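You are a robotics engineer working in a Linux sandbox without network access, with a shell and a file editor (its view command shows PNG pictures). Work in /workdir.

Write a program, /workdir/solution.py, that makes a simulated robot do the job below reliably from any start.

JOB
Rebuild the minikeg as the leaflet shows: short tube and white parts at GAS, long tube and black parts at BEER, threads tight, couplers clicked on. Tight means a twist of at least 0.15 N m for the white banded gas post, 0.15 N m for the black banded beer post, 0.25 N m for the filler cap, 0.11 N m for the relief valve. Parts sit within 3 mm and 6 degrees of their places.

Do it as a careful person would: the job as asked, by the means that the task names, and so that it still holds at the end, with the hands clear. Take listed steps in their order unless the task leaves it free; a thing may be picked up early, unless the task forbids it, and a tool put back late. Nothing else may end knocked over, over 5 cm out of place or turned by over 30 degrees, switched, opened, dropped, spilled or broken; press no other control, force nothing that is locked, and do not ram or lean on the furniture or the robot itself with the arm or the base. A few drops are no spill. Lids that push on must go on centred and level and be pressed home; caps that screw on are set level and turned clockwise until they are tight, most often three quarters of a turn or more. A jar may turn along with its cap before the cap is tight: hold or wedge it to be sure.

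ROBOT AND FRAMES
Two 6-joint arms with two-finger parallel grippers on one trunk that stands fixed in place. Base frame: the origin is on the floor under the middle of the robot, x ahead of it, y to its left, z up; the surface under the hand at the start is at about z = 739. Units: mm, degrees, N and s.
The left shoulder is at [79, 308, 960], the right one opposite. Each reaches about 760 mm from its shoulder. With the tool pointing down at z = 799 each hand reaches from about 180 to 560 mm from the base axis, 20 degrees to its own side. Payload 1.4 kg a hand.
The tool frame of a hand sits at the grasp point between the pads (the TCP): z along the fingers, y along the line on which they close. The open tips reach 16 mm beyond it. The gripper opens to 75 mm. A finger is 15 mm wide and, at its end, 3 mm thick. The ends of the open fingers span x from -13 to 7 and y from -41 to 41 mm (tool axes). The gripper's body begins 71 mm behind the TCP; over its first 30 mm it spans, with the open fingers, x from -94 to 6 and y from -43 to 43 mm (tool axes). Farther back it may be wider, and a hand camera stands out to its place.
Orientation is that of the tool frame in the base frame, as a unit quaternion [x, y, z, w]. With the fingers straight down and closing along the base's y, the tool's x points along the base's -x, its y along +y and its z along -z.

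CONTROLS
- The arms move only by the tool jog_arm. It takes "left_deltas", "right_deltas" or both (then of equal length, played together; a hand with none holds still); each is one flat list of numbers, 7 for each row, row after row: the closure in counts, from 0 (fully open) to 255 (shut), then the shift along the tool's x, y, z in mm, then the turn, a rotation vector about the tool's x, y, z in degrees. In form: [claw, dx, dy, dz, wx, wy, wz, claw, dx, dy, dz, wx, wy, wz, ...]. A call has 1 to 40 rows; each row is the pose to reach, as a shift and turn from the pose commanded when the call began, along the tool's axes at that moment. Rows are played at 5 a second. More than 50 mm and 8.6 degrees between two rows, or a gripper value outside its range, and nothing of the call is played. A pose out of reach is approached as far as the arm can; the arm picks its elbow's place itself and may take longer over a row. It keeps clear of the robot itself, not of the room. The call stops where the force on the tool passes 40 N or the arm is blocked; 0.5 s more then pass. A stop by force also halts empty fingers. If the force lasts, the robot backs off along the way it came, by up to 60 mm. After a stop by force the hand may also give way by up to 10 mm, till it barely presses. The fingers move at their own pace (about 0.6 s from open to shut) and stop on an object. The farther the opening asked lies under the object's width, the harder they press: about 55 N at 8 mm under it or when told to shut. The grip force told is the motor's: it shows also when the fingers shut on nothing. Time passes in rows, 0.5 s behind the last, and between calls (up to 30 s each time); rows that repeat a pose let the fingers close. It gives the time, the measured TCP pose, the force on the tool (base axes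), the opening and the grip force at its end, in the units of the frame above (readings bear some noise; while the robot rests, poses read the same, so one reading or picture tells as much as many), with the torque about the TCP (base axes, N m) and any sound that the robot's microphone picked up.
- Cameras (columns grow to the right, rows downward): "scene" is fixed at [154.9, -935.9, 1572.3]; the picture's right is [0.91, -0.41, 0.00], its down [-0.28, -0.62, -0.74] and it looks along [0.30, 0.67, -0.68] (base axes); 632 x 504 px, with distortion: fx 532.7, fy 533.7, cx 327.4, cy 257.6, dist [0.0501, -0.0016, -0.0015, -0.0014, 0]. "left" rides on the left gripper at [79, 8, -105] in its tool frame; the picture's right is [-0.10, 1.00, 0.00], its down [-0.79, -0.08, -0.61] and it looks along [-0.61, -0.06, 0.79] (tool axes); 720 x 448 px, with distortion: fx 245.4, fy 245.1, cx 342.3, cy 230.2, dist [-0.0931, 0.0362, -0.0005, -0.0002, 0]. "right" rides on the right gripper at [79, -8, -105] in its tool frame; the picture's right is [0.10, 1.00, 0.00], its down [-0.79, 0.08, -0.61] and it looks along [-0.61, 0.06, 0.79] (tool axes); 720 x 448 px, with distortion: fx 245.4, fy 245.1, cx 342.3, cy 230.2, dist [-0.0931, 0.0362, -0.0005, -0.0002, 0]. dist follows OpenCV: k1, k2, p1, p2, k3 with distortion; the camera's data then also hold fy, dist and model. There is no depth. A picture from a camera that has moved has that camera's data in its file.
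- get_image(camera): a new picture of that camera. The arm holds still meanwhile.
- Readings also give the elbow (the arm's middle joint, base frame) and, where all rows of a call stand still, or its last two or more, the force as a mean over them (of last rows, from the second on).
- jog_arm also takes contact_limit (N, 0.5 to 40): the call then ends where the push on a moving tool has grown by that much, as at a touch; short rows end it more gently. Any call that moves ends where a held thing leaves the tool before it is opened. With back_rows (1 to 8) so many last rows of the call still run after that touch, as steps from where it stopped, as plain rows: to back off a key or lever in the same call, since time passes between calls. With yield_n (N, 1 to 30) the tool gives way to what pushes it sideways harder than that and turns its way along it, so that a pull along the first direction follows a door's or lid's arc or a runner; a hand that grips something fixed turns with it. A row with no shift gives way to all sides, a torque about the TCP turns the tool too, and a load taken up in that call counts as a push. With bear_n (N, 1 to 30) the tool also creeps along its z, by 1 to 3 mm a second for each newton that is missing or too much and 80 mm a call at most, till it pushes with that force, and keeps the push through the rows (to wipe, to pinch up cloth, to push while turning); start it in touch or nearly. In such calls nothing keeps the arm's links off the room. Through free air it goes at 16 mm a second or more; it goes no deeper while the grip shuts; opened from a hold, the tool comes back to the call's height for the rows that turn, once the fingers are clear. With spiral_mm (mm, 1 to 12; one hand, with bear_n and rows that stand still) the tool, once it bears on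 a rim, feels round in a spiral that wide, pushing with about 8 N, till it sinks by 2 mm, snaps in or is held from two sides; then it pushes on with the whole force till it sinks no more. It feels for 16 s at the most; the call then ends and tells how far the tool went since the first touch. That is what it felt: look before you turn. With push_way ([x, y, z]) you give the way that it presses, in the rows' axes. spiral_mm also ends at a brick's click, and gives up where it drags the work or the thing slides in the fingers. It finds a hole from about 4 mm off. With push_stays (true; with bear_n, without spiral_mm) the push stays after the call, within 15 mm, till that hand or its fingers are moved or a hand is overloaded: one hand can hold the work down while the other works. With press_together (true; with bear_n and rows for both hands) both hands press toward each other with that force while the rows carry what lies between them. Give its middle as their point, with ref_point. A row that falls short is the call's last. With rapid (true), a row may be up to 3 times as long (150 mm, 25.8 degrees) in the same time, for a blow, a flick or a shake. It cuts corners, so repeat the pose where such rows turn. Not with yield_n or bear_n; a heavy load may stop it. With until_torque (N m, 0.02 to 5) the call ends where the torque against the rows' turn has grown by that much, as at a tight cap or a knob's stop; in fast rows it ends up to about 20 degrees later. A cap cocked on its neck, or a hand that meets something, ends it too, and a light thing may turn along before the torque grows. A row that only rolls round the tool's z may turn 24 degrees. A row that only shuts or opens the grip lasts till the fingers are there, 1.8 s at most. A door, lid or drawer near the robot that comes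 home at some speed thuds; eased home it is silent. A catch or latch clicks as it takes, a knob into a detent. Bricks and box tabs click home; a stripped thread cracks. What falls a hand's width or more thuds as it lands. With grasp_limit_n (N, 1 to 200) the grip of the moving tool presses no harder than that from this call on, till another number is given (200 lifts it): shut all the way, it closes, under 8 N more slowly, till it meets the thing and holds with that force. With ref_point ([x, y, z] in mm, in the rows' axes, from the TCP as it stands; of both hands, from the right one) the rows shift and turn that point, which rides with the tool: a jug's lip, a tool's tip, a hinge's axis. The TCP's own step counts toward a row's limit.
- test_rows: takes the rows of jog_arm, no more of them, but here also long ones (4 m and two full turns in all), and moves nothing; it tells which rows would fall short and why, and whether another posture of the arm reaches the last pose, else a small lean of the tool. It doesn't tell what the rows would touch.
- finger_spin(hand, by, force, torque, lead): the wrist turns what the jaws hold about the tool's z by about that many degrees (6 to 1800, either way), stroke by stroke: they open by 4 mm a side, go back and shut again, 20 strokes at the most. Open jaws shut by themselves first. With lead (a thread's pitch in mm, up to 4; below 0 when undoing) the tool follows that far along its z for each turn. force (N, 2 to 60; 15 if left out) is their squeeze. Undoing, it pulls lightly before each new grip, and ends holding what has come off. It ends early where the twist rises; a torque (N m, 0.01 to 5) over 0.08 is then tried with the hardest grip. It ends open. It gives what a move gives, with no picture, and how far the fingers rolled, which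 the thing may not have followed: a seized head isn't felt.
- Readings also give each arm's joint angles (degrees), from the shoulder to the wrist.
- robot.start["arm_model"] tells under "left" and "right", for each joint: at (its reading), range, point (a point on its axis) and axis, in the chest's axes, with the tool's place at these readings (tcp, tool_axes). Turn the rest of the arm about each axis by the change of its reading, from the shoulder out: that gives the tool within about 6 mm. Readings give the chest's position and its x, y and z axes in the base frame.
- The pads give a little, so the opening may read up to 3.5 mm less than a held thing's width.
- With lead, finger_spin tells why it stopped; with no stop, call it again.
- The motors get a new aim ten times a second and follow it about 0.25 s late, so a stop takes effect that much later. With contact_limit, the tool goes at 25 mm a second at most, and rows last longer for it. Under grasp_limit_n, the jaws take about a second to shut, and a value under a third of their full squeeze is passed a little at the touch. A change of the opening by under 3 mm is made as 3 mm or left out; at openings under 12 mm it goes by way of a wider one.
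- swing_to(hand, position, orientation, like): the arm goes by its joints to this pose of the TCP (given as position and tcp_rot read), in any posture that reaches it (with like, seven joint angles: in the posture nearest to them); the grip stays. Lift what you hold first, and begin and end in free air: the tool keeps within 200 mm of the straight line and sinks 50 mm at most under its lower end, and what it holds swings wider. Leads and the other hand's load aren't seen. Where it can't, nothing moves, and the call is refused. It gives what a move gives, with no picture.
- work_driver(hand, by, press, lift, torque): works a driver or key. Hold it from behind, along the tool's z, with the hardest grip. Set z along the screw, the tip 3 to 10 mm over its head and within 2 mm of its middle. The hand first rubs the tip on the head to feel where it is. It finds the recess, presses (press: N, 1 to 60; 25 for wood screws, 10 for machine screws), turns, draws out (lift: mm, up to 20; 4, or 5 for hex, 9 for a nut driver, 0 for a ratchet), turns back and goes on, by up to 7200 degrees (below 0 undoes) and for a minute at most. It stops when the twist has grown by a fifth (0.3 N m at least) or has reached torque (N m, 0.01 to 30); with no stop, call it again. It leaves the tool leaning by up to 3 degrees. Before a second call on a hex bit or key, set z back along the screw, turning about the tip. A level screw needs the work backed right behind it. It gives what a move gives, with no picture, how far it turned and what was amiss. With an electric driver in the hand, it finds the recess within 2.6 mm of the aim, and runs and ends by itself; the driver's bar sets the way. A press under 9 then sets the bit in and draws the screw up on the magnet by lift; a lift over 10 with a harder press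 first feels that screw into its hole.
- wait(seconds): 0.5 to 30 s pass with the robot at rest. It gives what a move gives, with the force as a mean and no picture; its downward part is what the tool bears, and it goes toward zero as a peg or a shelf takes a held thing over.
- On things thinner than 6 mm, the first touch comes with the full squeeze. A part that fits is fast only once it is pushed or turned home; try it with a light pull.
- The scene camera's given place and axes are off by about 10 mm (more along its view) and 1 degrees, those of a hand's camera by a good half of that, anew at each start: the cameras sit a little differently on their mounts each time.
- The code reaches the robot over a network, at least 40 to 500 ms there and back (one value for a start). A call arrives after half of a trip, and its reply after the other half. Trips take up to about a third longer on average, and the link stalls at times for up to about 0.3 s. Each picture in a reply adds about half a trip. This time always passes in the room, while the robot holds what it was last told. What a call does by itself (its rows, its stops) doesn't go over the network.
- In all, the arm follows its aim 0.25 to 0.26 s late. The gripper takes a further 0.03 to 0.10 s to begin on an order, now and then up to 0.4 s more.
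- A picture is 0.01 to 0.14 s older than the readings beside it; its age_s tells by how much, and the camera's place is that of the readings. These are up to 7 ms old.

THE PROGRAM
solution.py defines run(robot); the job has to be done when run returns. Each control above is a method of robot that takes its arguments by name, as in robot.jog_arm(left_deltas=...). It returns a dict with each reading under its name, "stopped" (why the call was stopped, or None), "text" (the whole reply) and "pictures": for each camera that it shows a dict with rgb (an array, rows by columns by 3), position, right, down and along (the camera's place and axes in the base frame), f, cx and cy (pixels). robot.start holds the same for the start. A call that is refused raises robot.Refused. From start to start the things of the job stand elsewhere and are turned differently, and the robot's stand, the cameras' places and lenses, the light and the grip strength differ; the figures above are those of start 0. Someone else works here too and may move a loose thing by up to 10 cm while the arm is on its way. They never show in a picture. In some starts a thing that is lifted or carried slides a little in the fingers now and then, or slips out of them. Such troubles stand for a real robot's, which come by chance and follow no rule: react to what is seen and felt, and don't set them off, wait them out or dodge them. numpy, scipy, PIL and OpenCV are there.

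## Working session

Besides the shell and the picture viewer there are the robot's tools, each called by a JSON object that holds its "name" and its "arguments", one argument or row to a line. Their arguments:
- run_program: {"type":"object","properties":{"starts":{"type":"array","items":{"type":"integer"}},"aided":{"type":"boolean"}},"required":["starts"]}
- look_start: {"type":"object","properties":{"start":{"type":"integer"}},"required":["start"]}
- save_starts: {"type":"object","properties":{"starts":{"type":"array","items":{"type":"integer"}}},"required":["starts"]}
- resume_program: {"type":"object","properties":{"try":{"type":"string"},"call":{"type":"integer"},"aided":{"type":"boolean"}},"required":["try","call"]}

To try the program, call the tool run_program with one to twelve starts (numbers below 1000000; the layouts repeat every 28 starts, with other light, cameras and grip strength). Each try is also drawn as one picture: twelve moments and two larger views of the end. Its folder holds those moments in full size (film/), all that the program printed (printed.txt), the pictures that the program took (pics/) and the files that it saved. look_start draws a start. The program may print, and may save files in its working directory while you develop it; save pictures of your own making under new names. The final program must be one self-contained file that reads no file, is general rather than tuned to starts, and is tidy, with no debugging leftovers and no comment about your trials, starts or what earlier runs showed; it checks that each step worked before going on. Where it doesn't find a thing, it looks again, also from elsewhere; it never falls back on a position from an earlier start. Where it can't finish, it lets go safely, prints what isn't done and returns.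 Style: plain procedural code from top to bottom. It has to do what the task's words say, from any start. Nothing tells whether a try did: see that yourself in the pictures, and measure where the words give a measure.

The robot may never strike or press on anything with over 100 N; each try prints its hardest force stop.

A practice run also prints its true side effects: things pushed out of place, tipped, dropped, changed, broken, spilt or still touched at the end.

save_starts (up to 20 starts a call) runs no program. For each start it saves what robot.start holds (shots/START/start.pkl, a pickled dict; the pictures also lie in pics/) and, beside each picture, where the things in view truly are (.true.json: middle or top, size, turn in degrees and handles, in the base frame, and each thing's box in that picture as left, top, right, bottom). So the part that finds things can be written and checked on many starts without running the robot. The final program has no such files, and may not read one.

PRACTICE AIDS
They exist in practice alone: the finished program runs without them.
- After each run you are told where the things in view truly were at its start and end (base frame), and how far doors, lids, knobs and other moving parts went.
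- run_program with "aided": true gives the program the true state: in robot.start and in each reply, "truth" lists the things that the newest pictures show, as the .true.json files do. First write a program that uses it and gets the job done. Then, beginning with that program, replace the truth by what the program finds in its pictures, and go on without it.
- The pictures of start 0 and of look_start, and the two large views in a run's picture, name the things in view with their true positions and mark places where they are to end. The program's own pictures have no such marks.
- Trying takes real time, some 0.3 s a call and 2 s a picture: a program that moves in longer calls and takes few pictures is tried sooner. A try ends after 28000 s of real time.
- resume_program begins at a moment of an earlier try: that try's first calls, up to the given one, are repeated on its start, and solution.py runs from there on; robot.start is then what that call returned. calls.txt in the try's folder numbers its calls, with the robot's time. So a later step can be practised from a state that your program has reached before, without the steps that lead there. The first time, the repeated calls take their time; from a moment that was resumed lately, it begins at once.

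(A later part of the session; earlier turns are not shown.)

```bash
cd /workdir && cat src/60_survey.py src/65_find.py
```

```text
# ---------------------------------------------------------------- looking round

NOMINAL_BENCH = 739.0
first_views = {}


def viewpoints(hand, target, distances, count, tilts=(-25, 45), room=30, aside=25, more_things=()):
    """Free postures from which the hand's camera shows the target clear of its own fingers."""
    things, found = surroundings(hand) + list(more_things), []
    for _ in range(100 * count):
        R = aimed(heading(target - ARM_BASE[hand]) + RANDOM.uniform(-110, 110), RANDOM.uniform(*tilts), RANDOM.uniform(-25, 25))
        sight = R @ ry(-RANDOM.uniform(10, 22)) @ rx(RANDOM.uniform(-aside, aside))[:, 2]
        q = joints_for(hand, pose(R, target - RANDOM.uniform(*distances) * sight - R @ mount(hand)[:3, 3]), 10)
        if q is not None and clearance(hand, q, things, 75) > room:
            found.append(q)
            if len(found) == count:
                break
    return found


def imagined(hand, q):
    """The view that the hand would have in that posture."""
    view = dict(first_views[hand], q={hand: q, OTHER[hand]: arms[OTHER[hand]]["q"]}, gap={side: gap(side) for side in HANDS})
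    return dict(place_view(view, 3.0), cylinders=keg_cylinders(keg["pose"]))


def find_keg(views):
    """Finds the keg in these views, or else by looking from other places."""
    lid = NOMINAL_BENCH + LID_HEIGHT if keg["pose"] is None else keg["pose"][2, 3]
    for attempt in range(12):
        for view in views:
            fit = search_keg(view, lid)
            if keg_seen(fit):
                return pose(rz(heading(fit["pose"][:3, 0])), np.r_[fit["pose"][:2, 3], lid])
        hand = HANDS[attempt % 2]
        park(OTHER[hand])
        for q in viewpoints(hand, np.array([RANDOM.uniform(250, 500), RANDOM.uniform(-200, 100), lid]), (280, 380), 1):
            travel(hand, q)
        views = [look(hand), look("scene")]
    raise Trouble("the keg isn't to be seen")


def sight_keg(view):
    """Adds what a view shows of the keg to the calibration."""
    fit = fit_keg(view, keg["pose"], [15, 15, 15, 4, 4, 4], (20, 8, 3, 2))
    if not keg_seen(fit):
        fit = fit_keg(view, search_keg(view, keg["pose"][2, 3])["pose"], [15, 15, 15, 4, 4, 4], (3, 2))
    if keg_seen(fit):
        note_keg(view, fit)
        calibrate()
    return keg_seen(fit)


def calibrate_hand(hand):
    """Looks at the keg in postures that differ as much as they can."""
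    park(OTHER[hand])
    views, visited, good = [], [arms[hand]["q"]], 0
    for _ in range(14):
        choices = viewpoints(hand, keg["pose"][:3, 3], (190, 300), 40)
        visited.append(max(choices, key=lambda q: norm((q - visited) * [2, 1, 1, 1, 1.5, 0.5]).min() - 0.1 * np.abs(q - visited[-1]).max()))
        travel(hand, visited[-1])
        views.append(look(hand))
        if len(views) < 5:
            note_fingers(views[-1])
        good += sight_keg(views[-1])
        if good == 7:
            return views
    raise Trouble("the %s camera doesn't make out the keg" % hand)


def relocate_keg():
    """Finds the keg anew, in case it has been moved."""
    obstacles["unseen"] = (shift((500, 0, bench_z() + 45)), (900, 1500, 100))
    guess, steps = keg["pose"], []
    for hand in HANDS * 4:
        park(OTHER[hand])
        set_jaws(hand, 75)
        for q in viewpoints(hand, guess[:3, 3], (250, 330), 2, (-25, 20)):
            travel(hand, q)
            view = look(hand)
            fit = max(fit_keg(view, guess, [15, 15, 4, 1, 1, 8], (20, 8, 3, 2)), search_keg(view, guess[2, 3]), key=lambda fit: fit["match"])
            if keg_seen(fit):
                guess = fit["pose"]
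                steps.append(to_step(inverse(keg["pose"]) @ guess))
        if len(steps) >= 4:
            note("RELOCATE", np.median(steps, axis=0))
            keg.update(pose=keg["pose"] @ from_step(np.median(steps, axis=0) * [1, 1, 0, 0, 0, 1]), doubted=False)
            break
    del obstacles["unseen"]


def sight_worth(view, points, uv):
    """How near, from how high up and how far inside its frame the view has each point, from 0 to 1."""
    way = view["camera"][:3, 3] - points
    distance, inside = norm(way), np.minimum(uv, view["rgb"].shape[1::-1] - uv).min(-1)
    return np.clip((520 - distance) / 200, 0, 1) * np.clip(way[..., 2] / distance * 4 - 1.6, 0, 1) * np.clip(inside / 40, 0, 1)


def coverage(view, points):
    return sight_worth(view, points, pixels(view, points)) * visible(view, points)


def sweep(hand, views):
    """Takes as many more views as are needed to see this hand's half of the bench well."""
    points = corners(np.arange(160, 760, 40), -MIRROR[hand] * np.arange(-40, 560, 40) - 60, [bench_z() + 10])
    points = points[norm(points[:, :2] - keg["pose"][:2, 3]) > KEG_RADIUS + 15]
    lacking = 2.0 - sum(coverage(place_view(view), points) for view in views)
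    choices = [q for point in points[RANDOM.permutation(len(points))[:120]] for q in viewpoints(hand, point, (280, 420), 1)]
    shown = np.array([coverage(imagined(hand, q), points) for q in choices])
    eyes = np.array([(tool_at(hand, q) @ mount(hand))[:3, 3] for q in choices])
    chosen = []
    while len(chosen) < 8:
        gain = (np.maximum(lacking, 0) ** 2 - np.maximum(lacking - shown, 0) ** 2).sum(1)
        if gain.max() < 6:
            break
        chosen.append(choices[gain.argmax()])
        lacking = lacking - shown[gain.argmax()]
        shown *= np.minimum(norm(eyes - eyes[gain.argmax()]) / 100, 1)[:, None]
    views = []
    while chosen:
        travel(hand, chosen.pop(np.abs(np.array(chosen) - arms[hand]["q"]).max(1).argmin()))
        views.append(look(hand))
    return views


def fit_platform(views):
    """Finds the front edges of the slab that the arms stand on."""
    T, half = PLATFORM
    rows = np.vstack([line((half[0], -420, z), (half[0], 420, z), 0, 12) for z in (-half[2], half[2])])
    fit = fit_outline(views, lambda eye: rows, T, np.diag([7, 0, 2, 0, 0, 0.9]), (16, 6, 3))
    note("platform", fit["match"], fit["points"], to_step(inverse(T) @ fit["pose"]))
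    obstacles["platform"] = (fit["pose"], half)


def look_round(robot):
    """Calibrates both arms against the keg and gives the views taken on the way."""
    robot_link["robot"] = robot
    take_readings(robot.start)
    for name in HANDS + ("scene",):
        first_views[name] = look(name)
    for hand in HANDS:
        note_fingers(first_views[hand])
    keg["pose"] = find_keg([first_views[name] for name in ("scene",) + HANDS])
    views = calibrate_hand("right") + calibrate_hand("left")
    views = [dict(place_view(view), cylinders=keg_cylinders(keg["pose"])) for view in views]
    obstacles["bench"] = (shift((500, 0, bench_z() - 100)), (900, 1500, 100))
    for hand in HANDS:
        learn_tints(hand, views)
    return views

# ---------------------------------------------------------------- telling things from the bench

# How the materials look: lightness against the bench, redness and blueness against the keg's grey lid, and the spread of each.
LOOKS = {STEEL: [(0.16, 0.04, -0.06, 0.25, 0.05, 0.06), (-0.2, 0.21, -0.27, 0.3, 0.08, 0.13), (0.5, -0.02, 0.04, 0.35, 0.05, 0.07)],
         WHITE: [(0.5, 0.0, -0.01, 0.25, 0.03, 0.04), (0.15, 0.07, -0.09, 0.25, 0.05, 0.07)],
         BLACK: [(-0.9, 0.14, -0.14, 0.4, 0.07, 0.12), (-0.7, 0.02, 0.01, 0.4, 0.04, 0.06)],
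         RED: [(-0.33, 0.61, -0.2, 0.25, 0.17, 0.16), (-0.7, 0.78, -0.29, 0.4, 0.18, 0.2)],
         BLUE: [(-0.38, -0.23, 0.47, 0.3, 0.12, 0.13), (-0.32, 0.03, 0.15, 0.3, 0.1, 0.15)],
         BRASS: [(-0.64, 0.35, -1.0, 0.3, 0.1, 0.4), (-0.16, 0.23, -0.65, 0.35, 0.08, 0.3)]}
# The same for the bench against its own smoothed picture.
LIT, SHADED, DARK = (0, 0, 0, 0.06, 0.016, 0.022), (-0.25, 0.02, -0.02, 0.22, 0.025, 0.045), (0, 0, 0, 0.13, 0.03, 0.05)
CELL = 2.0
MAP_XS, MAP_YS = np.arange(110, 860, CELL), np.arange(-760, 620, CELL)
# Half sizes of the things that stay on the bench.
RACK, BLOCK, LEAFLET = np.array([30, 60, 18.0]), np.array([25, 70, 9.0]), np.array([150, 210, 1.0])
LEAFLET_SLOPE, RACK_HOLE, RACK_FLOOR = 60.0, 32.0, 6.0
tints = {}


def shades(rgb):
    """Lightness, redness and blueness."""
    return np.log(rgb + 8) @ np.array([[1 / 3, 1, 0], [1 / 3, -1, -1], [1 / 3, 0, 1]], np.float32)


def learn_tints(hand, views):
    """Notes how this hand's camera renders the keg's lid and the bench."""
    lid = apply(keg["pose"], np.vstack([circle(74, spacing=10), circle(8, -20 * Y)])[:, :3])
    bench = corners(range(250, 600, 20), range(-400, 400, 20), [bench_z()])
    tints[hand] = [np.median(np.vstack([shades(sample(view["rgb"], pixels(view, points[None])))[0, visible(view, points)]
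                                        for view in views if view["name"] == hand]), axis=0) for points in (lid, bench)]


def smoothed(small, weight, width, otherwise):
    sums = cv2.GaussianBlur(np.dstack([small * weight[..., None], weight]), (0, 0), width)
    return (sums[..., :3] + 0.02 * otherwise) / (sums[..., 3:] + 0.02)


def bell(image, row):
    row = np.array(row, np.float32)
    return np.exp(-0.5 * np.minimum((image - row[:3]) ** 2 @ row[3:] ** -2, 60)) / row[3:].prod()


def judge_colours(view):
    """Adds to the view, for each pixel, the chance that it isn't bench, the log odds of each material, and whether bench could show there."""
    grey, wood = tints[view["name"]]
    image = shades(cv2.GaussianBlur(view["rgb"], (0, 0), 0.6))
    small, size, lit, hue = image[2::4, 2::4], image.shape[1::-1], wood, norm((wood - grey)[1:])
    scale = np.maximum(1, np.abs(wood - grey) * np.float32([0, 3, 3.5]))
    for width, loose in ((25, 0.4), (10, 0.2), (5, 0.12), (3, 0.1)):
        lit = smoothed(small, np.exp(-0.5 * norm((small - lit) / scale / np.float32([loose, 0.04, 0.06])) ** 2), width, lit)
    rest, local = (image - cv2.resize(lit, size)) / scale, shades(cv2.medianBlur(view["rgb"].astype(np.uint8), 31).astype(np.float32))
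    dark = (norm((local - 1.2 * wood + 0.2 * grey)[..., 1:]) < 0.45 * hue) & (local[..., 0] < wood[0] - 0.25)
    bench = 0.7 * bell(rest, LIT) + 0.3 * bell(rest, SHADED) + 0.5 * dark * bell((image - local) / scale, DARK)
    light = cv2.resize(smoothed(small, np.float32(bench[2::4, 2::4] > 200), 3, lit), size)
    own = np.dstack([(image - light)[..., 0], image[..., 1:] - grey[1:]]).astype(np.float32)
    each = np.dstack([bench] + [sum(bell(own, row) for row in rows) / len(rows) for rows in LOOKS.values()])
    other = 0.5 * each[..., 1:].mean(2) + 3
    eye, ways = view["camera"][:3, 3], rays(view, np.mgrid[1.5:image.shape[1]:4, 1.5:image.shape[0]:4].T)
    view.update(strange=other / (bench + other), odds=np.log(0.15 + each / (bench + other)[..., None]).astype(np.float16),
                ground=eye + ways * (bench_z() - eye[2]) / np.minimum(ways[:, 2:], -0.01), open=np.ones(bench.shape, np.uint8))
    screen_off(view, view["hulls"], [(T, radius + 5, low, high + 5) for T, radius, low, high in view["cylinders"]])
    return view


def screen_off(view, hulls, cylinders=()):
    """Marks the pixels at which these bodies hide the bench."""
    free = visible(dict(view, hulls=hulls, cylinders=cylinders), view["ground"]).reshape(view["open"][2::4, 2::4].shape)
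    view["open"] &= cv2.resize(free.astype(np.uint8), view["open"].shape[::-1])


def box_hull(T, half, margin):
    return T, np.c_[np.r_[np.eye(3), -np.eye(3)], -np.r_[half, half]], margin


def screen_off_box(views, T, half):
    for view in views:
        view["hulls"] = view["hulls"] + [box_hull(T, half, 0.0)]
        screen_off(view, [box_hull(T, half, 3.0)])


def screen_off_part(views, kind, T):
    for view in views:
        uv = pixels(view, apply(T, SKINS[kind][:, :3]))
        for u, v in uv[in_frame(view, uv)]:
            cv2.circle(view["open"], (round(u), round(v)), round(1000 / norm(view["camera"][:3, 3] - T[:3, 3])), 0, -1)


def layer(views, z, image_of, measure):
    """The mean over the views of what measure makes of their images when they are laid onto a level plane."""
    grid = corners(MAP_XS, MAP_YS, [z]).reshape(len(MAP_XS), -1, 3)
    total, weights = 0, 0.3
    for view in views:
        uv = pixels(view, grid)
        shown = sample(view["open"], uv) * in_frame(view, uv)
        weight = (shown * sight_worth(view, grid, uv))[..., None]
        total, weights = total + weight * np.dstack(measure(sample(image_of(view), uv), shown)), weights + weight
    return total / weights


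def edge_ways(flat, shown):
    """The strength of edges, split by their doubled direction."""
    flat = cv2.GaussianBlur(flat * np.float32([1, 3, 2]), (0, 0), 1)
    gx, gy = np.gradient(flat, axis=(0, 1))
    total = (gx ** 2 + gy ** 2).sum(2) + 0.04 ** 2
    return [(gx ** 2 - gy ** 2).sum(2) / total, 2 * (gx * gy).sum(2) / total]


def search_pattern(maps, points, weights_at, yaws):
    """The likeliest places and turns on the bench for weighted points to lie on the maps."""
    guesses, reach = [], int(norm(points).max() / CELL) + 2
    for yaw in yaws:
        kernel = np.zeros((2 * reach + 1, 2 * reach + 1, maps.shape[2]), np.float32)
        np.add.at(kernel, tuple(np.rint(rz(yaw) @ points.T / CELL)[:2].astype(int) + reach), weights_at(yaw))
        total = sum(cv2.filter2D(maps[..., k], -1, kernel[..., k], borderType=cv2.BORDER_CONSTANT) for k in range(maps.shape[2]))
        i, j = np.unravel_index(total.argmax(), total.shape)
        guesses.append((total[i, j], yaw, MAP_XS[i], MAP_YS[j]))
    return [pose(rz(yaw), (x, y, bench_z())) for _, yaw, x, y in sorted(guesses)[-4:]]


def fit_box(views, guesses, half):
    """Fits a box that stands on the bench near one of the guesses."""
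    def outline(eye):
        return np.vstack([line(a, b, 0, half[1] / 12) for a, b in itertools.combinations(corners(*zip(-half, half)), 2)
                          if (a == b).sum() == 2 and (eye * np.sign(a) > half - 1e-3)[a == b].any()])

    def fit(views, T, spread, reaches):
        return fit_outline(views, outline, T, np.diag(spread) @ np.kron(np.eye(2), T[:3, :3]), reaches)
    fits = []
    for T in guesses:
        best = best_views(views, apply(T, corners(*zip(-half, half))), 5)
        T = fit(best, T, [5, 5, 1, 0, 0, 3], (12, 5))["pose"]
        fits.append((np.mean([fit([view], T, [2, 2, 1, 0.3, 0.3, 0.5], (4, 2))["match"] for view in best] + [0]), T))
    match, T = max(fits, key=lambda entry: entry[0])
    note("box", half, match)
    return T


def best_views(views, points, count):
    shown = np.array([coverage(view, points) / norm(view["camera"][:3, 3] - points) for view in views])
    worth = shown.mean(1) * (shown > 0).mean(1) ** 3
    return [views[k] for k in np.argsort(-worth)[:count] if worth[k] > 0.2 * worth.max()]


def find_furniture(views):
    """Puts the leaflet, the parts block and the tube rack on the map."""
    fit_platform(views)
    screen_off_box(views, *obstacles["platform"])
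    points = corners(np.arange(-29, 30, 2), np.arange(-259, 260, 2), [0])
    weights = np.where((points[:, :1] > 0) & (np.abs(points[:, 1:2]) < LEAFLET[1]), 1.0, -1.0)
    feet = search_pattern(layer(views, bench_z() + 3, lambda view: view["strange"], lambda flat, shown: [flat - 0.5]), points, lambda yaw: weights, range(-45, 46, 2))
    T = fit_box(views, [foot @ pose(ry(-LEAFLET_SLOPE), 2 * Z) @ shift(X * LEAFLET[0]) for foot in feet], LEAFLET)
    obstacles["leaflet"] = (T @ shift(-85 * Z), LEAFLET + [3, 5, 87])
    screen_off_box(views, *obstacles["leaflet"])
    for name, half in (("block", BLOCK), ("rack", RACK)):
        ends = corners((-1, 1), (-1, 1), [0])[[0, 1, 3, 2, 0]] * half
        rows = np.vstack([line(a, b, 0, norm(b - a) / 60) for a, b in zip(ends, ends[1:])])
        edges = layer(views, bench_z() + 2 * half[2], lambda view: shades(view["rgb"]), edge_ways)
        feet = search_pattern(edges, rows[:, :3], lambda yaw: -np.c_[cos_sin(2 * (heading(rows[:, 3:].T) + yaw))], range(-90, 90, 4))
        obstacles[name] = (fit_box(views, [foot @ shift(Z * half[2]) for foot in feet], half), half)
        screen_off_box(views, *obstacles[name])


# ---------------------------------------------------------------- finding the parts

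def stances(kind):
    """The ways in which a part can rest: its tilt, and the height over the bench that it rests at."""
    ways = [] if kind == "valve" else [(0, RACK_FLOOR if kind == "long tube" else 0)]
    return ways + [(LYING_TILT[kind], 0)] if kind in LYING_TILT else ways


def likely_places(views, z, inner, outer):
    """The places at this height where a ring or disc of this size stands out from the bench."""
    def spots(flat, shown):
        flat = cv2.morphologyEx(flat * shown, cv2.MORPH_TOPHAT, np.ones((37, 37)))
        return [cv2.dilate(ring_mean(flat, inner / CELL, outer / CELL) - ring_mean(flat, (outer + 3) / CELL, (outer + 25) / CELL), np.ones((5, 5)))]
    total = cv2.GaussianBlur(layer(views, z, lambda view: view["strange"], spots), (0, 0), 1.5)
    peaks = np.argwhere((total == cv2.dilate(total, np.ones((11, 11)))) & (total > 0.3))
    return [(MAP_XS[i], MAP_YS[j], total[i, j]) for i, j in sorted(peaks, key=lambda peak: -total[tuple(peak)])[:25]]


def colour_scores(view, kind, poses, offsets):
    """How well the view's colours suit the part at each of these poses, shifted by each offset: log odds times square mm."""
    rows, middle, eye = SKINS[kind], middle_of(kind, poses[0]), view["camera"][:3, 3]
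    points = np.array([apply(T, rows[:, :3]) for T in poses])
    areas = np.array([np.maximum(rows[:, 3:6] @ T[:3, :3].T @ unit(eye - middle), 0) for T in poses])
    which, index = np.nonzero(areas)
    areas = areas[which, index] * rows[index, 6]
    uv = np.rint(pixels(view, points[which, index])[:, None] + pixels(view, middle + offsets) - pixels(view, middle)).astype(int)
    uv = np.clip(uv, 0, np.array(view["rgb"].shape[1::-1]) - 1)
    odds = view["odds"][uv[..., 1], uv[..., 0], rows[index, 7:].astype(int)] * view["open"][uv[..., 1], uv[..., 0]]
    return ((which == np.arange(len(poses))[:, None]) * areas) @ odds


def match_colours(views, kind, T):
    """The pose about T at which the part suits the views' colours best, and its score."""
    bulk = apply(T, np.average(SKINS[kind][:, :3], 0, SKINS[kind][:, 6]))
    poses = [T] if upright(T) else [turned_about(middle_of(kind, T), yaw, shift((middle_of(kind, T) - bulk) * [1, 1, 0]) @ T) for yaw in range(0, 360, 15)]
    steps = np.linspace(-1, 1, 7) * (7 if upright(T) else min(length_of(kind) / 3.5, 12))
    offsets = corners(steps, steps, [0])
    slack = np.maximum(norm(offsets[:, None] - offsets) - 3, 0) ** 2 * 0.5 * radius_of(kind)
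    total = sum((colour_scores(view, kind, poses, offsets)[:, None] - slack).max(2) for view in views) / (len(views) + 0.5)
    i, j = np.unravel_index(total.argmax(), total.shape)
    return total[i, j], shift(offsets[j]) @ poses[i]


def twin_of(kind):
    return kind.replace("gas", "beer") if "gas" in kind else kind.replace("beer", "gas")


def appraise(view, kind, T):
    """Fits the part to one view; adds the colours' score, that of its twin, and the share of bare bench round it."""
    fit = fit_part([view], kind, T, (3.5, 3.5, 0.1, 0.1, 0.1, 5), (8, 3, 2))
    middle = middle_of(kind, fit["pose"])
    halo = circle(np.hypot(length_of(kind) / 2, radius_of(kind)) + 4)[:, :3] @ turn_onto(Z, view["camera"][:3, 3] - middle).T + middle
    colour, twin = [colour_scores(view, each, [fit["pose"]], np.zeros((1, 3))).item() for each in (kind, twin_of(kind))]
    return dict(fit, colour=colour, twin=twin, bare=1 - sample(view["strange"] * view["open"], pixels(view, halo[None])).mean())


def has_room(kind, T):
    """Whether a part at T would be clear of all that has been found."""
    axis = apply(T, np.outer(np.linspace(0.3 if upright(T) else 0.1, 0.9, 9), Z * length_of(kind)))
    things = surroundings("left", ("bench", "ring", "unseen", "beyond"), False)
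    return kind == "ring" or min(distance_to(thing, axis).min() for thing in things) > 1


def guesses_for(views, kind, tilt, lift, places):
    """The likeliest poses for a part in this stance, each with its weight and the views that show it best."""
    height = radius_of(kind) if tilt else lift + length_of(kind)
    mark = (bench_z() + min((10, 24, 52, 136), key=lambda z: abs(z - height)), 22 * (kind == "ring"), min((6, 12, 27), key=lambda r: abs(r - radius_of(kind))))
    if mark not in places:
        places[mark] = likely_places(views, *mark)
    guesses = []
    for x, y, salience in places[mark]:
        best = best_views(views, (x, y, mark[0]) + corners((-1, 1), (-1, 1), [0]) * (mark[2] + 2), 4)
        if best:
            score, T = match_colours(best, kind, shift(Z * lift) @ resting(kind, (x, y), 0, tilt))
            usual = 0.4 if tilt and radius_of(kind) < 8 else 1.0
            if has_room(kind, T) and (score > 0 or "tube" in kind):
                guesses.append((max(score, 100) ** 0.5 * salience ** 2 * usual * len(best) / (len(best) + 1), T, best))
    return sorted(guesses, key=lambda guess: -guess[0])[:6]


def find_parts(views, names):
    """Puts the parts that the views show on the map, the large ones first; gives the places that deserve another look."""
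    places, doubtful = {}, []
    for large in (True, False):
        found = []
        for kind in [kind for kind in PROFILES if kind in map(kind_of, names) and (radius_of(kind) > 8) == large]:
            for weight, T, best in [guess for stance in stances(kind) for guess in guesses_for(views, kind, *stance, places)]:
                fits = [appraise(view, kind, T) for view in best]
                match, colour, twin, bare = [np.mean([fit[key] for fit in fits]) for key in ("match", "colour", "twin", "bare")]
                if "ALL" in globals(): ALL.append(dict(kind=kind, pose=fits[0]["pose"], score=0, mk=weight, n=len(best), match=match, colour=colour, bare=bare, f=10*weight * (match - 0.35) * bare ** 2*(colour>=twin)))
                if match > 0.42 and bare > 0.55 and colour >= twin:
                    found.append((weight * (match - 0.35) * bare ** 2, kind, fits[0]["pose"]))
        for merit, kind, T in sorted(found, key=lambda entry: -entry[0]):
            for name in [name for name in names if kind_of(name) == kind and name not in parts and has_room(kind, T)][:1]:
                put_down_on_map(name, kind, T)
                screen_off_part(views, kind, T)
                doubtful += [middle_of(kind, T)] * int(merit < (1.5 if large else 0.7))
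    if any(name not in parts for name in names):
        things = surroundings("left", ("bench", "unseen", "beyond"), False)
        for _, *spot in sorted((-salience, x, y, mark[0]) for mark in places for x, y, salience in places[mark]):
            if min(distance_to(thing, np.array([spot]))[0] for thing in things) > 8 and all(norm(spot - other) > 50 for other in doubtful):
                doubtful.append(np.array(spot))
    return doubtful[:6]


def look_closely(spot):
    hand = "left" if spot[1] > 0 else "right"
    park(OTHER[hand])
    choices = viewpoints(hand, spot, (170, 280), 12, aside=35)
    views = []
    for q in sorted(choices, key=lambda q: -coverage(imagined(hand, q), spot + corners((-25, 0, 25), (-25, 0, 25), [0])).sum())[:2]:
        travel(hand, q)
        views.append(look(hand))
    return views


def survey(names, views):
    """Looks over the bench till these parts are on the map, or three rounds haven't shown them."""
    obstacles["unseen"] = (shift((500, 0, bench_z() + 45)), (900, 1500, 100))
    for attempt in range(3):
        for name in list(parts):
            take_off_map(name)
        for hand in HANDS if attempt != 1 else ():
            park(OTHER[hand])
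            views = views + sweep(hand, views if attempt == 0 else [])
        judged = [judge_colours(dict(place_view(view, 3.0), cylinders=keg_cylinders(keg["pose"]))) for view in views]
        find_furniture(judged)
        spots = find_parts(judged, names)
        note("survey", len(views), [name for name in names if name not in parts], np.round(spots))
        if attempt == 2 or len(parts) == len(names) and (attempt or not spots):
            break
        views = views + [view for spot in spots for view in look_closely(spot)]
    del obstacles["unseen"]
    obstacles["beyond"] = (shift((max([620] + [part["pose"][0, 3] for part in parts.values()]) + 370, 0, 900)), (300, 1500, 600))
```

```bash
cd /workdir && cat src/68_close.py src/70_pick.py
```

```text
# ---------------------------------------------------------------- measuring a part from close by

# Weights of lightness, redness and blueness that single out each strongly coloured material.
HUES = {RED: (0, 1, 0.6), BLUE: (0, -0.3, 1), BRASS: (0, -0.8, -0.8)}
# The least score at which a part counts as seen.
SEEN = 5.0
FINE_SKINS = {kind: skin(kind, 0.8 + radius_of(kind) / 8) for kind in PROFILES}


def edge_odds(view, centre, reach):
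    """The view with the log odds that an outline runs through each pixel about the centre, stacked for eight directions."""
    half = int(min(reach * view["lens"]["f"] / apply(inverse(view["camera"]), centre)[2].clip(1), 160))
    first, grid = np.rint(pixels(view, centre)) - half, np.mgrid[:2 * half, :2 * half].T
    image = cv2.GaussianBlur(sample(view["rgb"], first + grid), (0, 0), 0.55)
    grey = image.mean(2, keepdims=True)
    gy, gx = np.gradient(np.dstack([grey, 1.3 * (image - grey)]), axis=(0, 1))
    a, b = (gx * gx - gy * gy).sum(2), 2 * (gx * gy).sum(2)
    power, way = np.hypot(a, b), np.arctan2(b, a) / 2
    across = np.dstack([np.cos(way), np.sin(way)])
    crest = (power > sample(power, grid + across)) & (power >= sample(power, grid - across))
    edges = crest * power / (power + (1.5 + 0.025 * grey[..., 0]) ** 2 + 0.5 * cv2.GaussianBlur(power, (0, 0), 3))
    layers = [np.float32(2.5 * edges * np.cos(way - k * np.pi / 8) ** 16) for k in range(8)]
    layers = [np.log((cv2.GaussianBlur(each, (0, 0), 1) + 0.15) / (cv2.GaussianBlur(each, (0, 0), 5) + 0.19)) for each in layers]
    return dict(view, edges=np.vstack([np.pad(each[1:-1, 1:-1], 1) for each in layers]), first=first)


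def pose_scores(view, kind, T, poses):
    """How well the view's edges and hues suit the part at each of these poses near T."""
    eye, size = apply(inverse(T), view["camera"][:3, 3]), view["edges"].shape[1]

    def placed(points):
        return pixels(view, points @ poses[:, :3, :3].transpose(0, 2, 1) + poses[:, None, :3, 3])
    scores, rows = np.zeros(len(poses)), part_outline(kind)(eye)
    rows = rows[visible(view, apply(T, rows[:, :3]))]
    if len(rows):
        along = pixels(view, apply(T, rows[:, :3] + rows[:, 3:6])) - pixels(view, apply(T, rows[:, :3]))
        way = np.rint(np.arctan2(along[:, 0], -along[:, 1]) * 8 / np.pi) % 8
        odds = sample(view["edges"], np.clip(placed(rows[:, :3]) - view["first"], 0, size - 1) + np.outer(way, [0, size]))
        scores += odds @ np.minimum(norm(along) * (0.4 + radius_of(kind) / 50), 1)
    rows = FINE_SKINS[kind]
    rows = rows[np.isin(rows[:, 7], list(HUES)) & (rows[:, 3:6] @ eye > 0)]
    rows = rows[visible(view, apply(T, rows[:, :3])) & ~self_hidden(kind, rows[:, :3], eye)]
    if len(rows):
        hues = ((shades(sample(view["rgb"], placed(rows[:, :3]))) - tints[view["name"]][0]) * [HUES[each] for each in rows[:, 7]]).sum(2)
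        scores += np.tanh(np.maximum(hues - 0.08, 0) / 0.3) @ (rows[:, 3:6] @ unit(eye) * rows[:, 6]) * 4 / radius_of(kind)
    return scores


def search_part(views, kind, T, spread, pivot=None):
    """The part's likeliest pose about T and its score; spread is the usual miss along the pivot's axes in mm and round them in degrees."""
    pivot = shift(middle_of(kind, T)) if pivot is None else pivot
    views = [edge_odds(view, middle_of(kind, T), length_of(kind) / 2 + radius_of(kind) + 25) for view in views]
    spread = np.asarray(spread, float)
    fine = np.minimum(np.repeat([1, 100 / (length_of(kind) + radius_of(kind))], 3), spread)
    steps, best = np.zeros((1, 6)), T
    for count, width in ((5000, None), (1500, 1.0), (500, 0.7), (400, 0.45), (300, 0.3), (300, 0.2), (200, 0.1)):
        noise = RANDOM.normal(size=(count, 6)) * (fine * width if width else spread * RANDOM.uniform(0.5, 2.5, (count, 1)))
        steps = np.vstack([steps, steps[RANDOM.integers(len(steps), size=count)] + noise])
        moves = np.tile(np.eye(4), (len(steps), 1, 1))
        moves[:, :3, :3], moves[:, :3, 3] = Rotation.from_rotvec(steps[:, 3:], degrees=True).as_matrix(), steps[:, :3]
        poses = pivot @ moves @ inverse(pivot) @ T
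        scores = sum(pose_scores(view, kind, best, poses) for view in views)
        order = np.argsort(2.5 * np.log1p((steps / (spread + 1e-6)) ** 2).sum(1) - scores)
        steps, best = steps[order[:count // 100]], poses[order[0]]
    return best, sum(pose_scores(view, kind, best, best[None]) for view in views).item()

# ---------------------------------------------------------------- picking up

# Where a part is held: height on the part, how far the fingertips reach below that, the width there, the squeeze in N.
GRIPS = {"short tube": (51, 7, 14, 35), "long tube": (129, 7, 14, 40), "poppet": (19, 4.5, 11, 25), "gas post": (14, 9, 25.5, 55),
         "beer post": (14, 9, 25.5, 55), "ring": (6.5, 3.5, 6, 12), "cap": (15, 8, 53.6, 55), "valve": (20, 8, 20.4, 45),
         "gas coupler": (25, 9, 26, 55), "beer coupler": (25, 9, 26, 55)}
RISE, SLACK = 45.0, 14.0
parts = {}


def put_down_on_map(name, kind, T):
    parts[name] = dict(kind=kind, pose=T)
    obstacles[name] = bounds(kind, T)


def take_off_map(name):
    parts.pop(name, None)
    obstacles.pop(name, None)


def upright(T):
    return bool(abs(T[2, 2]) > 0.7)


def plain(T):
    """The same place for a round part, with its y axis level."""
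    return pose(rz(heading(T[:3, 2])) @ ry(angle(T[:3, 2], Z)), T[:3, 3])


def grips_on(kind, T, slant, skew=0, roll=0, edge=0, along=0, narrower=0):
    """Ways to hold a part that rests at T, with the tool at this slant to its axis; a lying part at no slant is taken by its ends.

    With a skew the closing jaws turn a lying part by that much. Roll is added to the turns round the part's axis, edge moves
    the part toward the pads' front edges, along moves the pads along the part, and narrower is taken off the jaws' opening.
    """
    height, depth, width, _ = GRIPS[kind]
    attitudes = [aimed(0, slant)]
    if abs(slant) < 30 and not upright(T):
        height, width, attitudes, along = length_of(kind) / 2, length_of(kind), [rx(90), rx(-90)], 0
    spot, opening = apply(T, Z * (height + along)), min(75, width + SLACK + abs(skew) / 3 - abs(narrower))
    cost = abs(slant) / 25 * upright(T) + 5 * (len(attitudes) - 1) + (skew / 15) ** 2 + (abs(edge) + abs(along) + abs(narrower)) / 4
    for turn, attitude, wall in itertools.product(range(0, 360, 15), attitudes, (-24, 24) if kind == "ring" else [0]):
        part = shift(spot) @ pose(rz(skew)) @ shift(-spot) @ plain(T) @ pose(rz(turn + roll))
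        R = part[:3, :3] @ attitude
        reach = min(depth, spot[2] - bench_z() - 1.5 - abs(R[2, 1]) * (opening / 2 + 3))
        if R[2, 2] < -0.4 and abs(R[2, 1]) < (0.3 if reach > 3.5 else 0.1):
            down = -unit(R[2] * [1, 0, 1])
            aside = 7.5 * np.clip(down[0] / 0.7, -1, 1)
            pad = np.array([aside + edge - 3.3, 0, 16.3]) - (max(reach, 3.5) - (7.5 - abs(aside)) * abs(down[0])) * down
            place = pose(R, spot + wall * part[:3, 1] - R @ pad)
            yield dict(tool=place, grip=inverse(place) @ part, pad=pad, width=width, opening=opening, cost=cost)


def backed(T, distance=RISE):
    """Where the tool comes from: along its fingers near the bench, from above elsewhere."""
    return T @ shift(-Z * distance) if T[2, 3] < bench_z() + 90 else shift(Z * distance) @ T


def handiest(hand, poses, name, opening, bound=np.inf, goal=None):
    """Of these tool poses the one that suits best for work and for the way there: its awkwardness and its index."""
    heights, reachable, best = HEIGHTS[kind_of(name)], [], (bound, None)
    fitting = goal is not None and goal[2, 3] > keg["pose"][2, 3]
    lifts = (min(0, heights["led"] - heights["mouth"] + 5), heights["top"] - heights["mouth"] + 30) if fitting else ()
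    for index, T in enumerate(poses):
        if joints_for(hand, T) is None:
            continue
        postures = [joints_for(hand, place) for place in [T, backed(T, RISE / 2), backed(T)] + [shift(Z * lift) @ T for lift in lifts]]
        over_bench = hand_points(T, opening)[HAND_POINTS[:, 2] < -30, 2].min() - bench_z()
        if over_bench > 6 and all(q is not None for q in postures):
            slack = np.minimum(np.min(postures, 0) - JOINT_MIN, JOINT_MAX - np.max(postures, 0))
            reachable.append((15 / over_bench + (8 / slack).sum() + 4 * abs(T[2, 1]), index, postures))
    things = surroundings(hand, ("bench", name), False) if reachable else []
    for strain, index, postures in sorted(reachable):
        if strain + 0.3 < best[0]:
            room = min(clearance(hand, q, things, opening) for q in postures)
            cost = strain + (12 / room if room > 2 else 12 - 3 * room)
            if room > -10 and cost < best[0]:
                best = (cost, index)
    return best


def holds_at(goal, grip):
    """Tool poses that hold a part at the goal."""
    poses = [plain(goal) @ pose(rz(turn)) @ inverse(grip) for turn in range(0, 360, 15)]
    return [T for T in poses if T[2, 2] < 0.2 and abs(T[2, 1]) < 0.2]


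def ways_to_take(name, T, styles):
    """For each hand and style of grip, the handiest way to take the part from T; the best come first."""
    ways = []
    for style in styles:
        holds = list(grips_on(parts[name]["kind"], T, *style))
        for hand in HANDS if holds else ():
            cost, index = handiest(hand, [hold["tool"] for hold in holds], name, holds[0]["opening"])
            if index is not None:
                ways.append(dict(holds[index], cost=cost + holds[index]["cost"], hand=hand, style=style))
    return sorted(ways, key=lambda way: way["cost"])


def best_move(name, ways, goal):
    """Of these ways to take a part the best for bringing it to the goal; the cost is infinite if none will do."""
    best = dict(cost=np.inf)
    for way in ways:
        cost = way["cost"] + angle(way["grip"][:3, 2], -Z) / 25 * upright(goal)
        if cost + 1.5 < best["cost"]:
            putting, index = handiest(way["hand"], holds_at(goal, way["grip"]), name, way["opening"], best["cost"] - cost, goal)
            if index is not None:
                best = dict(way, cost=cost + putting, goal=goal)
    return best


def plan_move(name, start, goal):
    """The best hand and grip to take a part from start to its place on the keg."""
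    if upright(start):
        styles = itertools.product((0, 15, -15, 30, -30, 40, -42, 50, -50, 58, 65), [0])
    else:
        styles = itertools.product((-42, -48, -55, -62), (0, 12, -12))
    return best_move(name, ways_to_take(name, start, styles), goal)


def any_ways_to_take(name):
    """Ways to take a part however it may then sit in the hand, bred from random ones."""
    T, ways = parts[name]["pose"], []
    limits = np.array([70, 0, 8, 3, 0, 6] if upright(T) else [140, 40, 8, 5, 6, 8])
    for generation in range(12):
        styles = RANDOM.uniform(-1, 1, (120, 6)) * limits * [1, *[min(1, (generation + 1) / 3)] * 5]
        for k, way in enumerate(ways[:8] * 10):
            styles[k] = np.clip(way["style"] + RANDOM.normal(0, [5, 4, 3, 1.5, 2, 2]), -limits, limits)
        ways = sorted(ways + ways_to_take(name, T, styles), key=lambda way: way["cost"])[:12]
        if ways and ways[0]["cost"] < 6 + generation:
            break
    return [way for way in ways if way["cost"] < 28]


def resting(kind, place, yaw, tilt):
    """The pose of a part that rests on the bench with its middle over the place."""
    T = pose(rz(yaw) @ ry(tilt), (place[0], place[1], 0)) @ shift(-Z * length_of(kind) / 2)
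    c, s = cos_sin(tilt)
    T[2, 3] = bench_z() - (PROFILES[kind][:, 0] * c - PROFILES[kind][:, 1] * s).min()
    return T


def free_spots(name):
    """Places on the bench where there is room to put the part."""
    spots = corners(range(240, 520, 10), range(-420, 420, 10), [bench_z() + 10])
    room = np.min([distance_to(thing, spots) for thing in surroundings("left", ("bench", name), False)], axis=0)
    return spots[room > min(85, np.percentile(room, 90))]


def plan_detour(name, goal):
    """A move to a free place on the bench from which the part can be taken to the goal; its cost is that of the move from there."""
    kind, ways, spots = parts[name]["kind"], any_ways_to_take(name), free_spots(name)
    least, best = np.inf, dict(cost=np.inf)
    for attempt in range(60 if ways else 0):
        spot = spots[RANDOM.integers(len(spots))]
        yaw = heading(ARM_BASE[HANDS[attempt % 2]] - spot) + RANDOM.uniform(-80, 80)
        first = best_move(name, ways, resting(kind, spot, yaw, LYING_TILT.get(kind, 0)))
        if first["cost"] + 11 < least:
            second = min(plan_move(name, first["goal"], goal)["cost"], 50)
            if first["cost"] + 2 * second < least:
                least, best = first["cost"] + 2 * second, dict(first, cost=second)
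        if least - ways[0]["cost"] < 14 + attempt / 4:
            break
    return best


def fit_part(views, kind, T, spread, reaches, axes=np.eye(3)):
    """Fits a part's pose; spread gives its freedom along the axes in mm and round them in degrees."""
    centre = shift(Z * length_of(kind) / 2)
    outline = part_outline(kind)

    def centred(eye):
        return outline(apply(centre, eye)) - np.r_[centre[:3, 3], np.zeros(4)]
    moves = np.diag(spread) @ np.kron(np.eye(2), axes.T @ T[:3, :3]) * [1, 1, 1, 1, 1, 0]
    fit = fit_outline(views, centred, T @ centre, moves, reaches)
    return dict(fit, pose=fit["pose"] @ inverse(centre))


def move_to(hand, T):
    q = joints_for(hand, T, 3)
    if q is None:
        raise Trouble("out of reach for the %s arm" % hand)
    travel(hand, q)


def sight_part(hand, name, miss):
    """Corrects the part's place on the map, which may be off by about this many mm, by a look from close by."""
    kind, T, view = parts[name]["kind"], parts[name]["pose"], look(hand)
    view["hulls"] += [box_hull(*obstacles[thing], 0.0) for thing in ("platform", "block", "rack")]
    spread = [miss, miss, 1, 1, 1, 0] if upright(T) else [miss, miss, 1, 0, 4 if "post" in kind else 1, 50 * miss / length_of(kind)]
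    pivot = pose(rz(heading(T[:3, 2])), middle_of(kind, T))
    found, score = max([search_part([view], kind, T, spread, pivot) for _ in range(3)], key=lambda entry: entry[1])
    note("pick fit", name, score, to_step(inverse(pivot) @ found @ inverse(T) @ pivot))
    if score < SEEN:
        take_off_map(name)
        raise Trouble("the %s isn't where it was" % name)
    middle = middle_of(kind, found)
    sight, lift = unit(middle - view["camera"][:3, 3]), middle[2] - pivot[2, 3]
    put_down_on_map(name, kind, shift(-sight * lift * sight[2] / (sight[2] ** 2 + 0.15)) @ found)


def still_held(hand):
    return -4.5 < gap(hand) - arms[hand]["held"]["width"] < 3.5


def check_held(hand):
    if not still_held(hand):
        raise Trouble("the %s slipped out" % arms[hand]["held"]["name"])


def pick_up(name, plan):
    hand, kind = plan["hand"], parts[name]["kind"]

    def hold():
        return max(grips_on(kind, parts[name]["pose"], *plan["style"]), key=lambda hold: np.trace(hold["tool"][:3, :3].T @ plan["tool"][:3, :3]))
    park(OTHER[hand])
    room = clearance(hand, joints_for(hand, backed(plan["tool"]), 0), surroundings(hand), 75)
    set_jaws(hand, np.clip(75 + 2 * (room - 8), plan["opening"], 75))
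    move_to(hand, backed(plan["tool"]))
    sight_part(hand, name, 4.5)
    set_jaws(hand, plan["opening"])
    glide(hand, backed(hold()["tool"], 25))
    sight_part(hand, name, 2.0)
    held = dict(hold(), name=name, kind=kind)
    glide(hand, held["tool"], 25)
    settle(hand, held["pad"], apply(held["tool"], held["pad"]), 1.0, 4)
    set_jaws(hand, 0, grasp_limit_n=GRIPS[kind][3])
    slip = inverse(tool(hand)) @ held["tool"]
    note("at grasp", to_step(slip), "width", gap(hand))
    arms[hand]["held"] = dict(held, grip=shift(-Y * apply(slip, held["pad"])) @ slip @ held["grip"])
    if not still_held(hand):
        let_go(hand)
        raise Trouble("the fingers missed the %s" % name)
    take_off_map(name)
    glide(hand, backed(held["tool"]), 50)
    check_held(hand)


def let_go(hand):
    """Slackens the grip so that the part can seat itself, opens and backs off."""
    arm = arms[hand]
    send(hand, [arm["q"] + np.clip(arm["aim"] - arm["q"], -FRICTION, FRICTION)], grasp_limit_n=2)
    set_jaws(hand, arm["held"]["width"] + SLACK)
    arm["held"] = None
    glide(hand, backed(tool(hand)))


def hold_for(hand, goal):
    held = arms[hand]["held"]
    poses = holds_at(goal, held["grip"])
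    index = handiest(hand, poses, held["name"], held["width"] + SLACK, 20, goal)[1]
    if index is None:
        raise Trouble("the %s can't be brought to its place in this grip" % held["name"])
    return poses[index]


def set_down(hand, goal):
    held = arms[hand]["held"]
    T = hold_for(hand, goal)
    move_to(hand, backed(T))
    check_held(hand)
    glide(hand, shift(Z * 5) @ T)
    glide(hand, shift(-Z * 1.5) @ T, 15)
    put_down_on_map(held["name"], held["kind"], goal)
    let_go(hand)


def put_away(hand):
    """Lays or stands the held part on a free place of the bench."""
    held = arms[hand]["held"]
    spots = RANDOM.permutation(free_spots(held["name"]))[:60]
    for tilt, spot in itertools.product((LYING_TILT.get(held["kind"], 0), 0, 45), spots):
        goal = resting(held["kind"], spot, RANDOM.uniform(0, 360), tilt)
        if handiest(hand, holds_at(goal, held["grip"]), held["name"], held["width"] + SLACK, 8)[1] is not None:
            return set_down(hand, goal)
    raise Trouble("no place to put the %s" % held["name"])


def fetch(name, goal):
    """Takes the part in a grip that suits the goal, laying it elsewhere first if need be; gives the hand."""
    for _ in range(4):
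        plan = plan_move(name, parts[name]["pose"], goal)
        detour = plan_detour(name, goal) if plan["cost"] > 12 else plan
        note("PLAN", name, *[(way.get("hand"), np.round(way.get("style", 0)), round(way["cost"], 1)) for way in (plan, detour)])
        if detour["cost"] < plan["cost"] - 3:
            pick_up(name, detour)
            set_down(detour["hand"], detour["goal"])
        elif plan["cost"] < np.inf:
            pick_up(name, plan)
            return plan["hand"]
    take_off_map(name)
    raise Trouble("no way to take the %s" % name)
```

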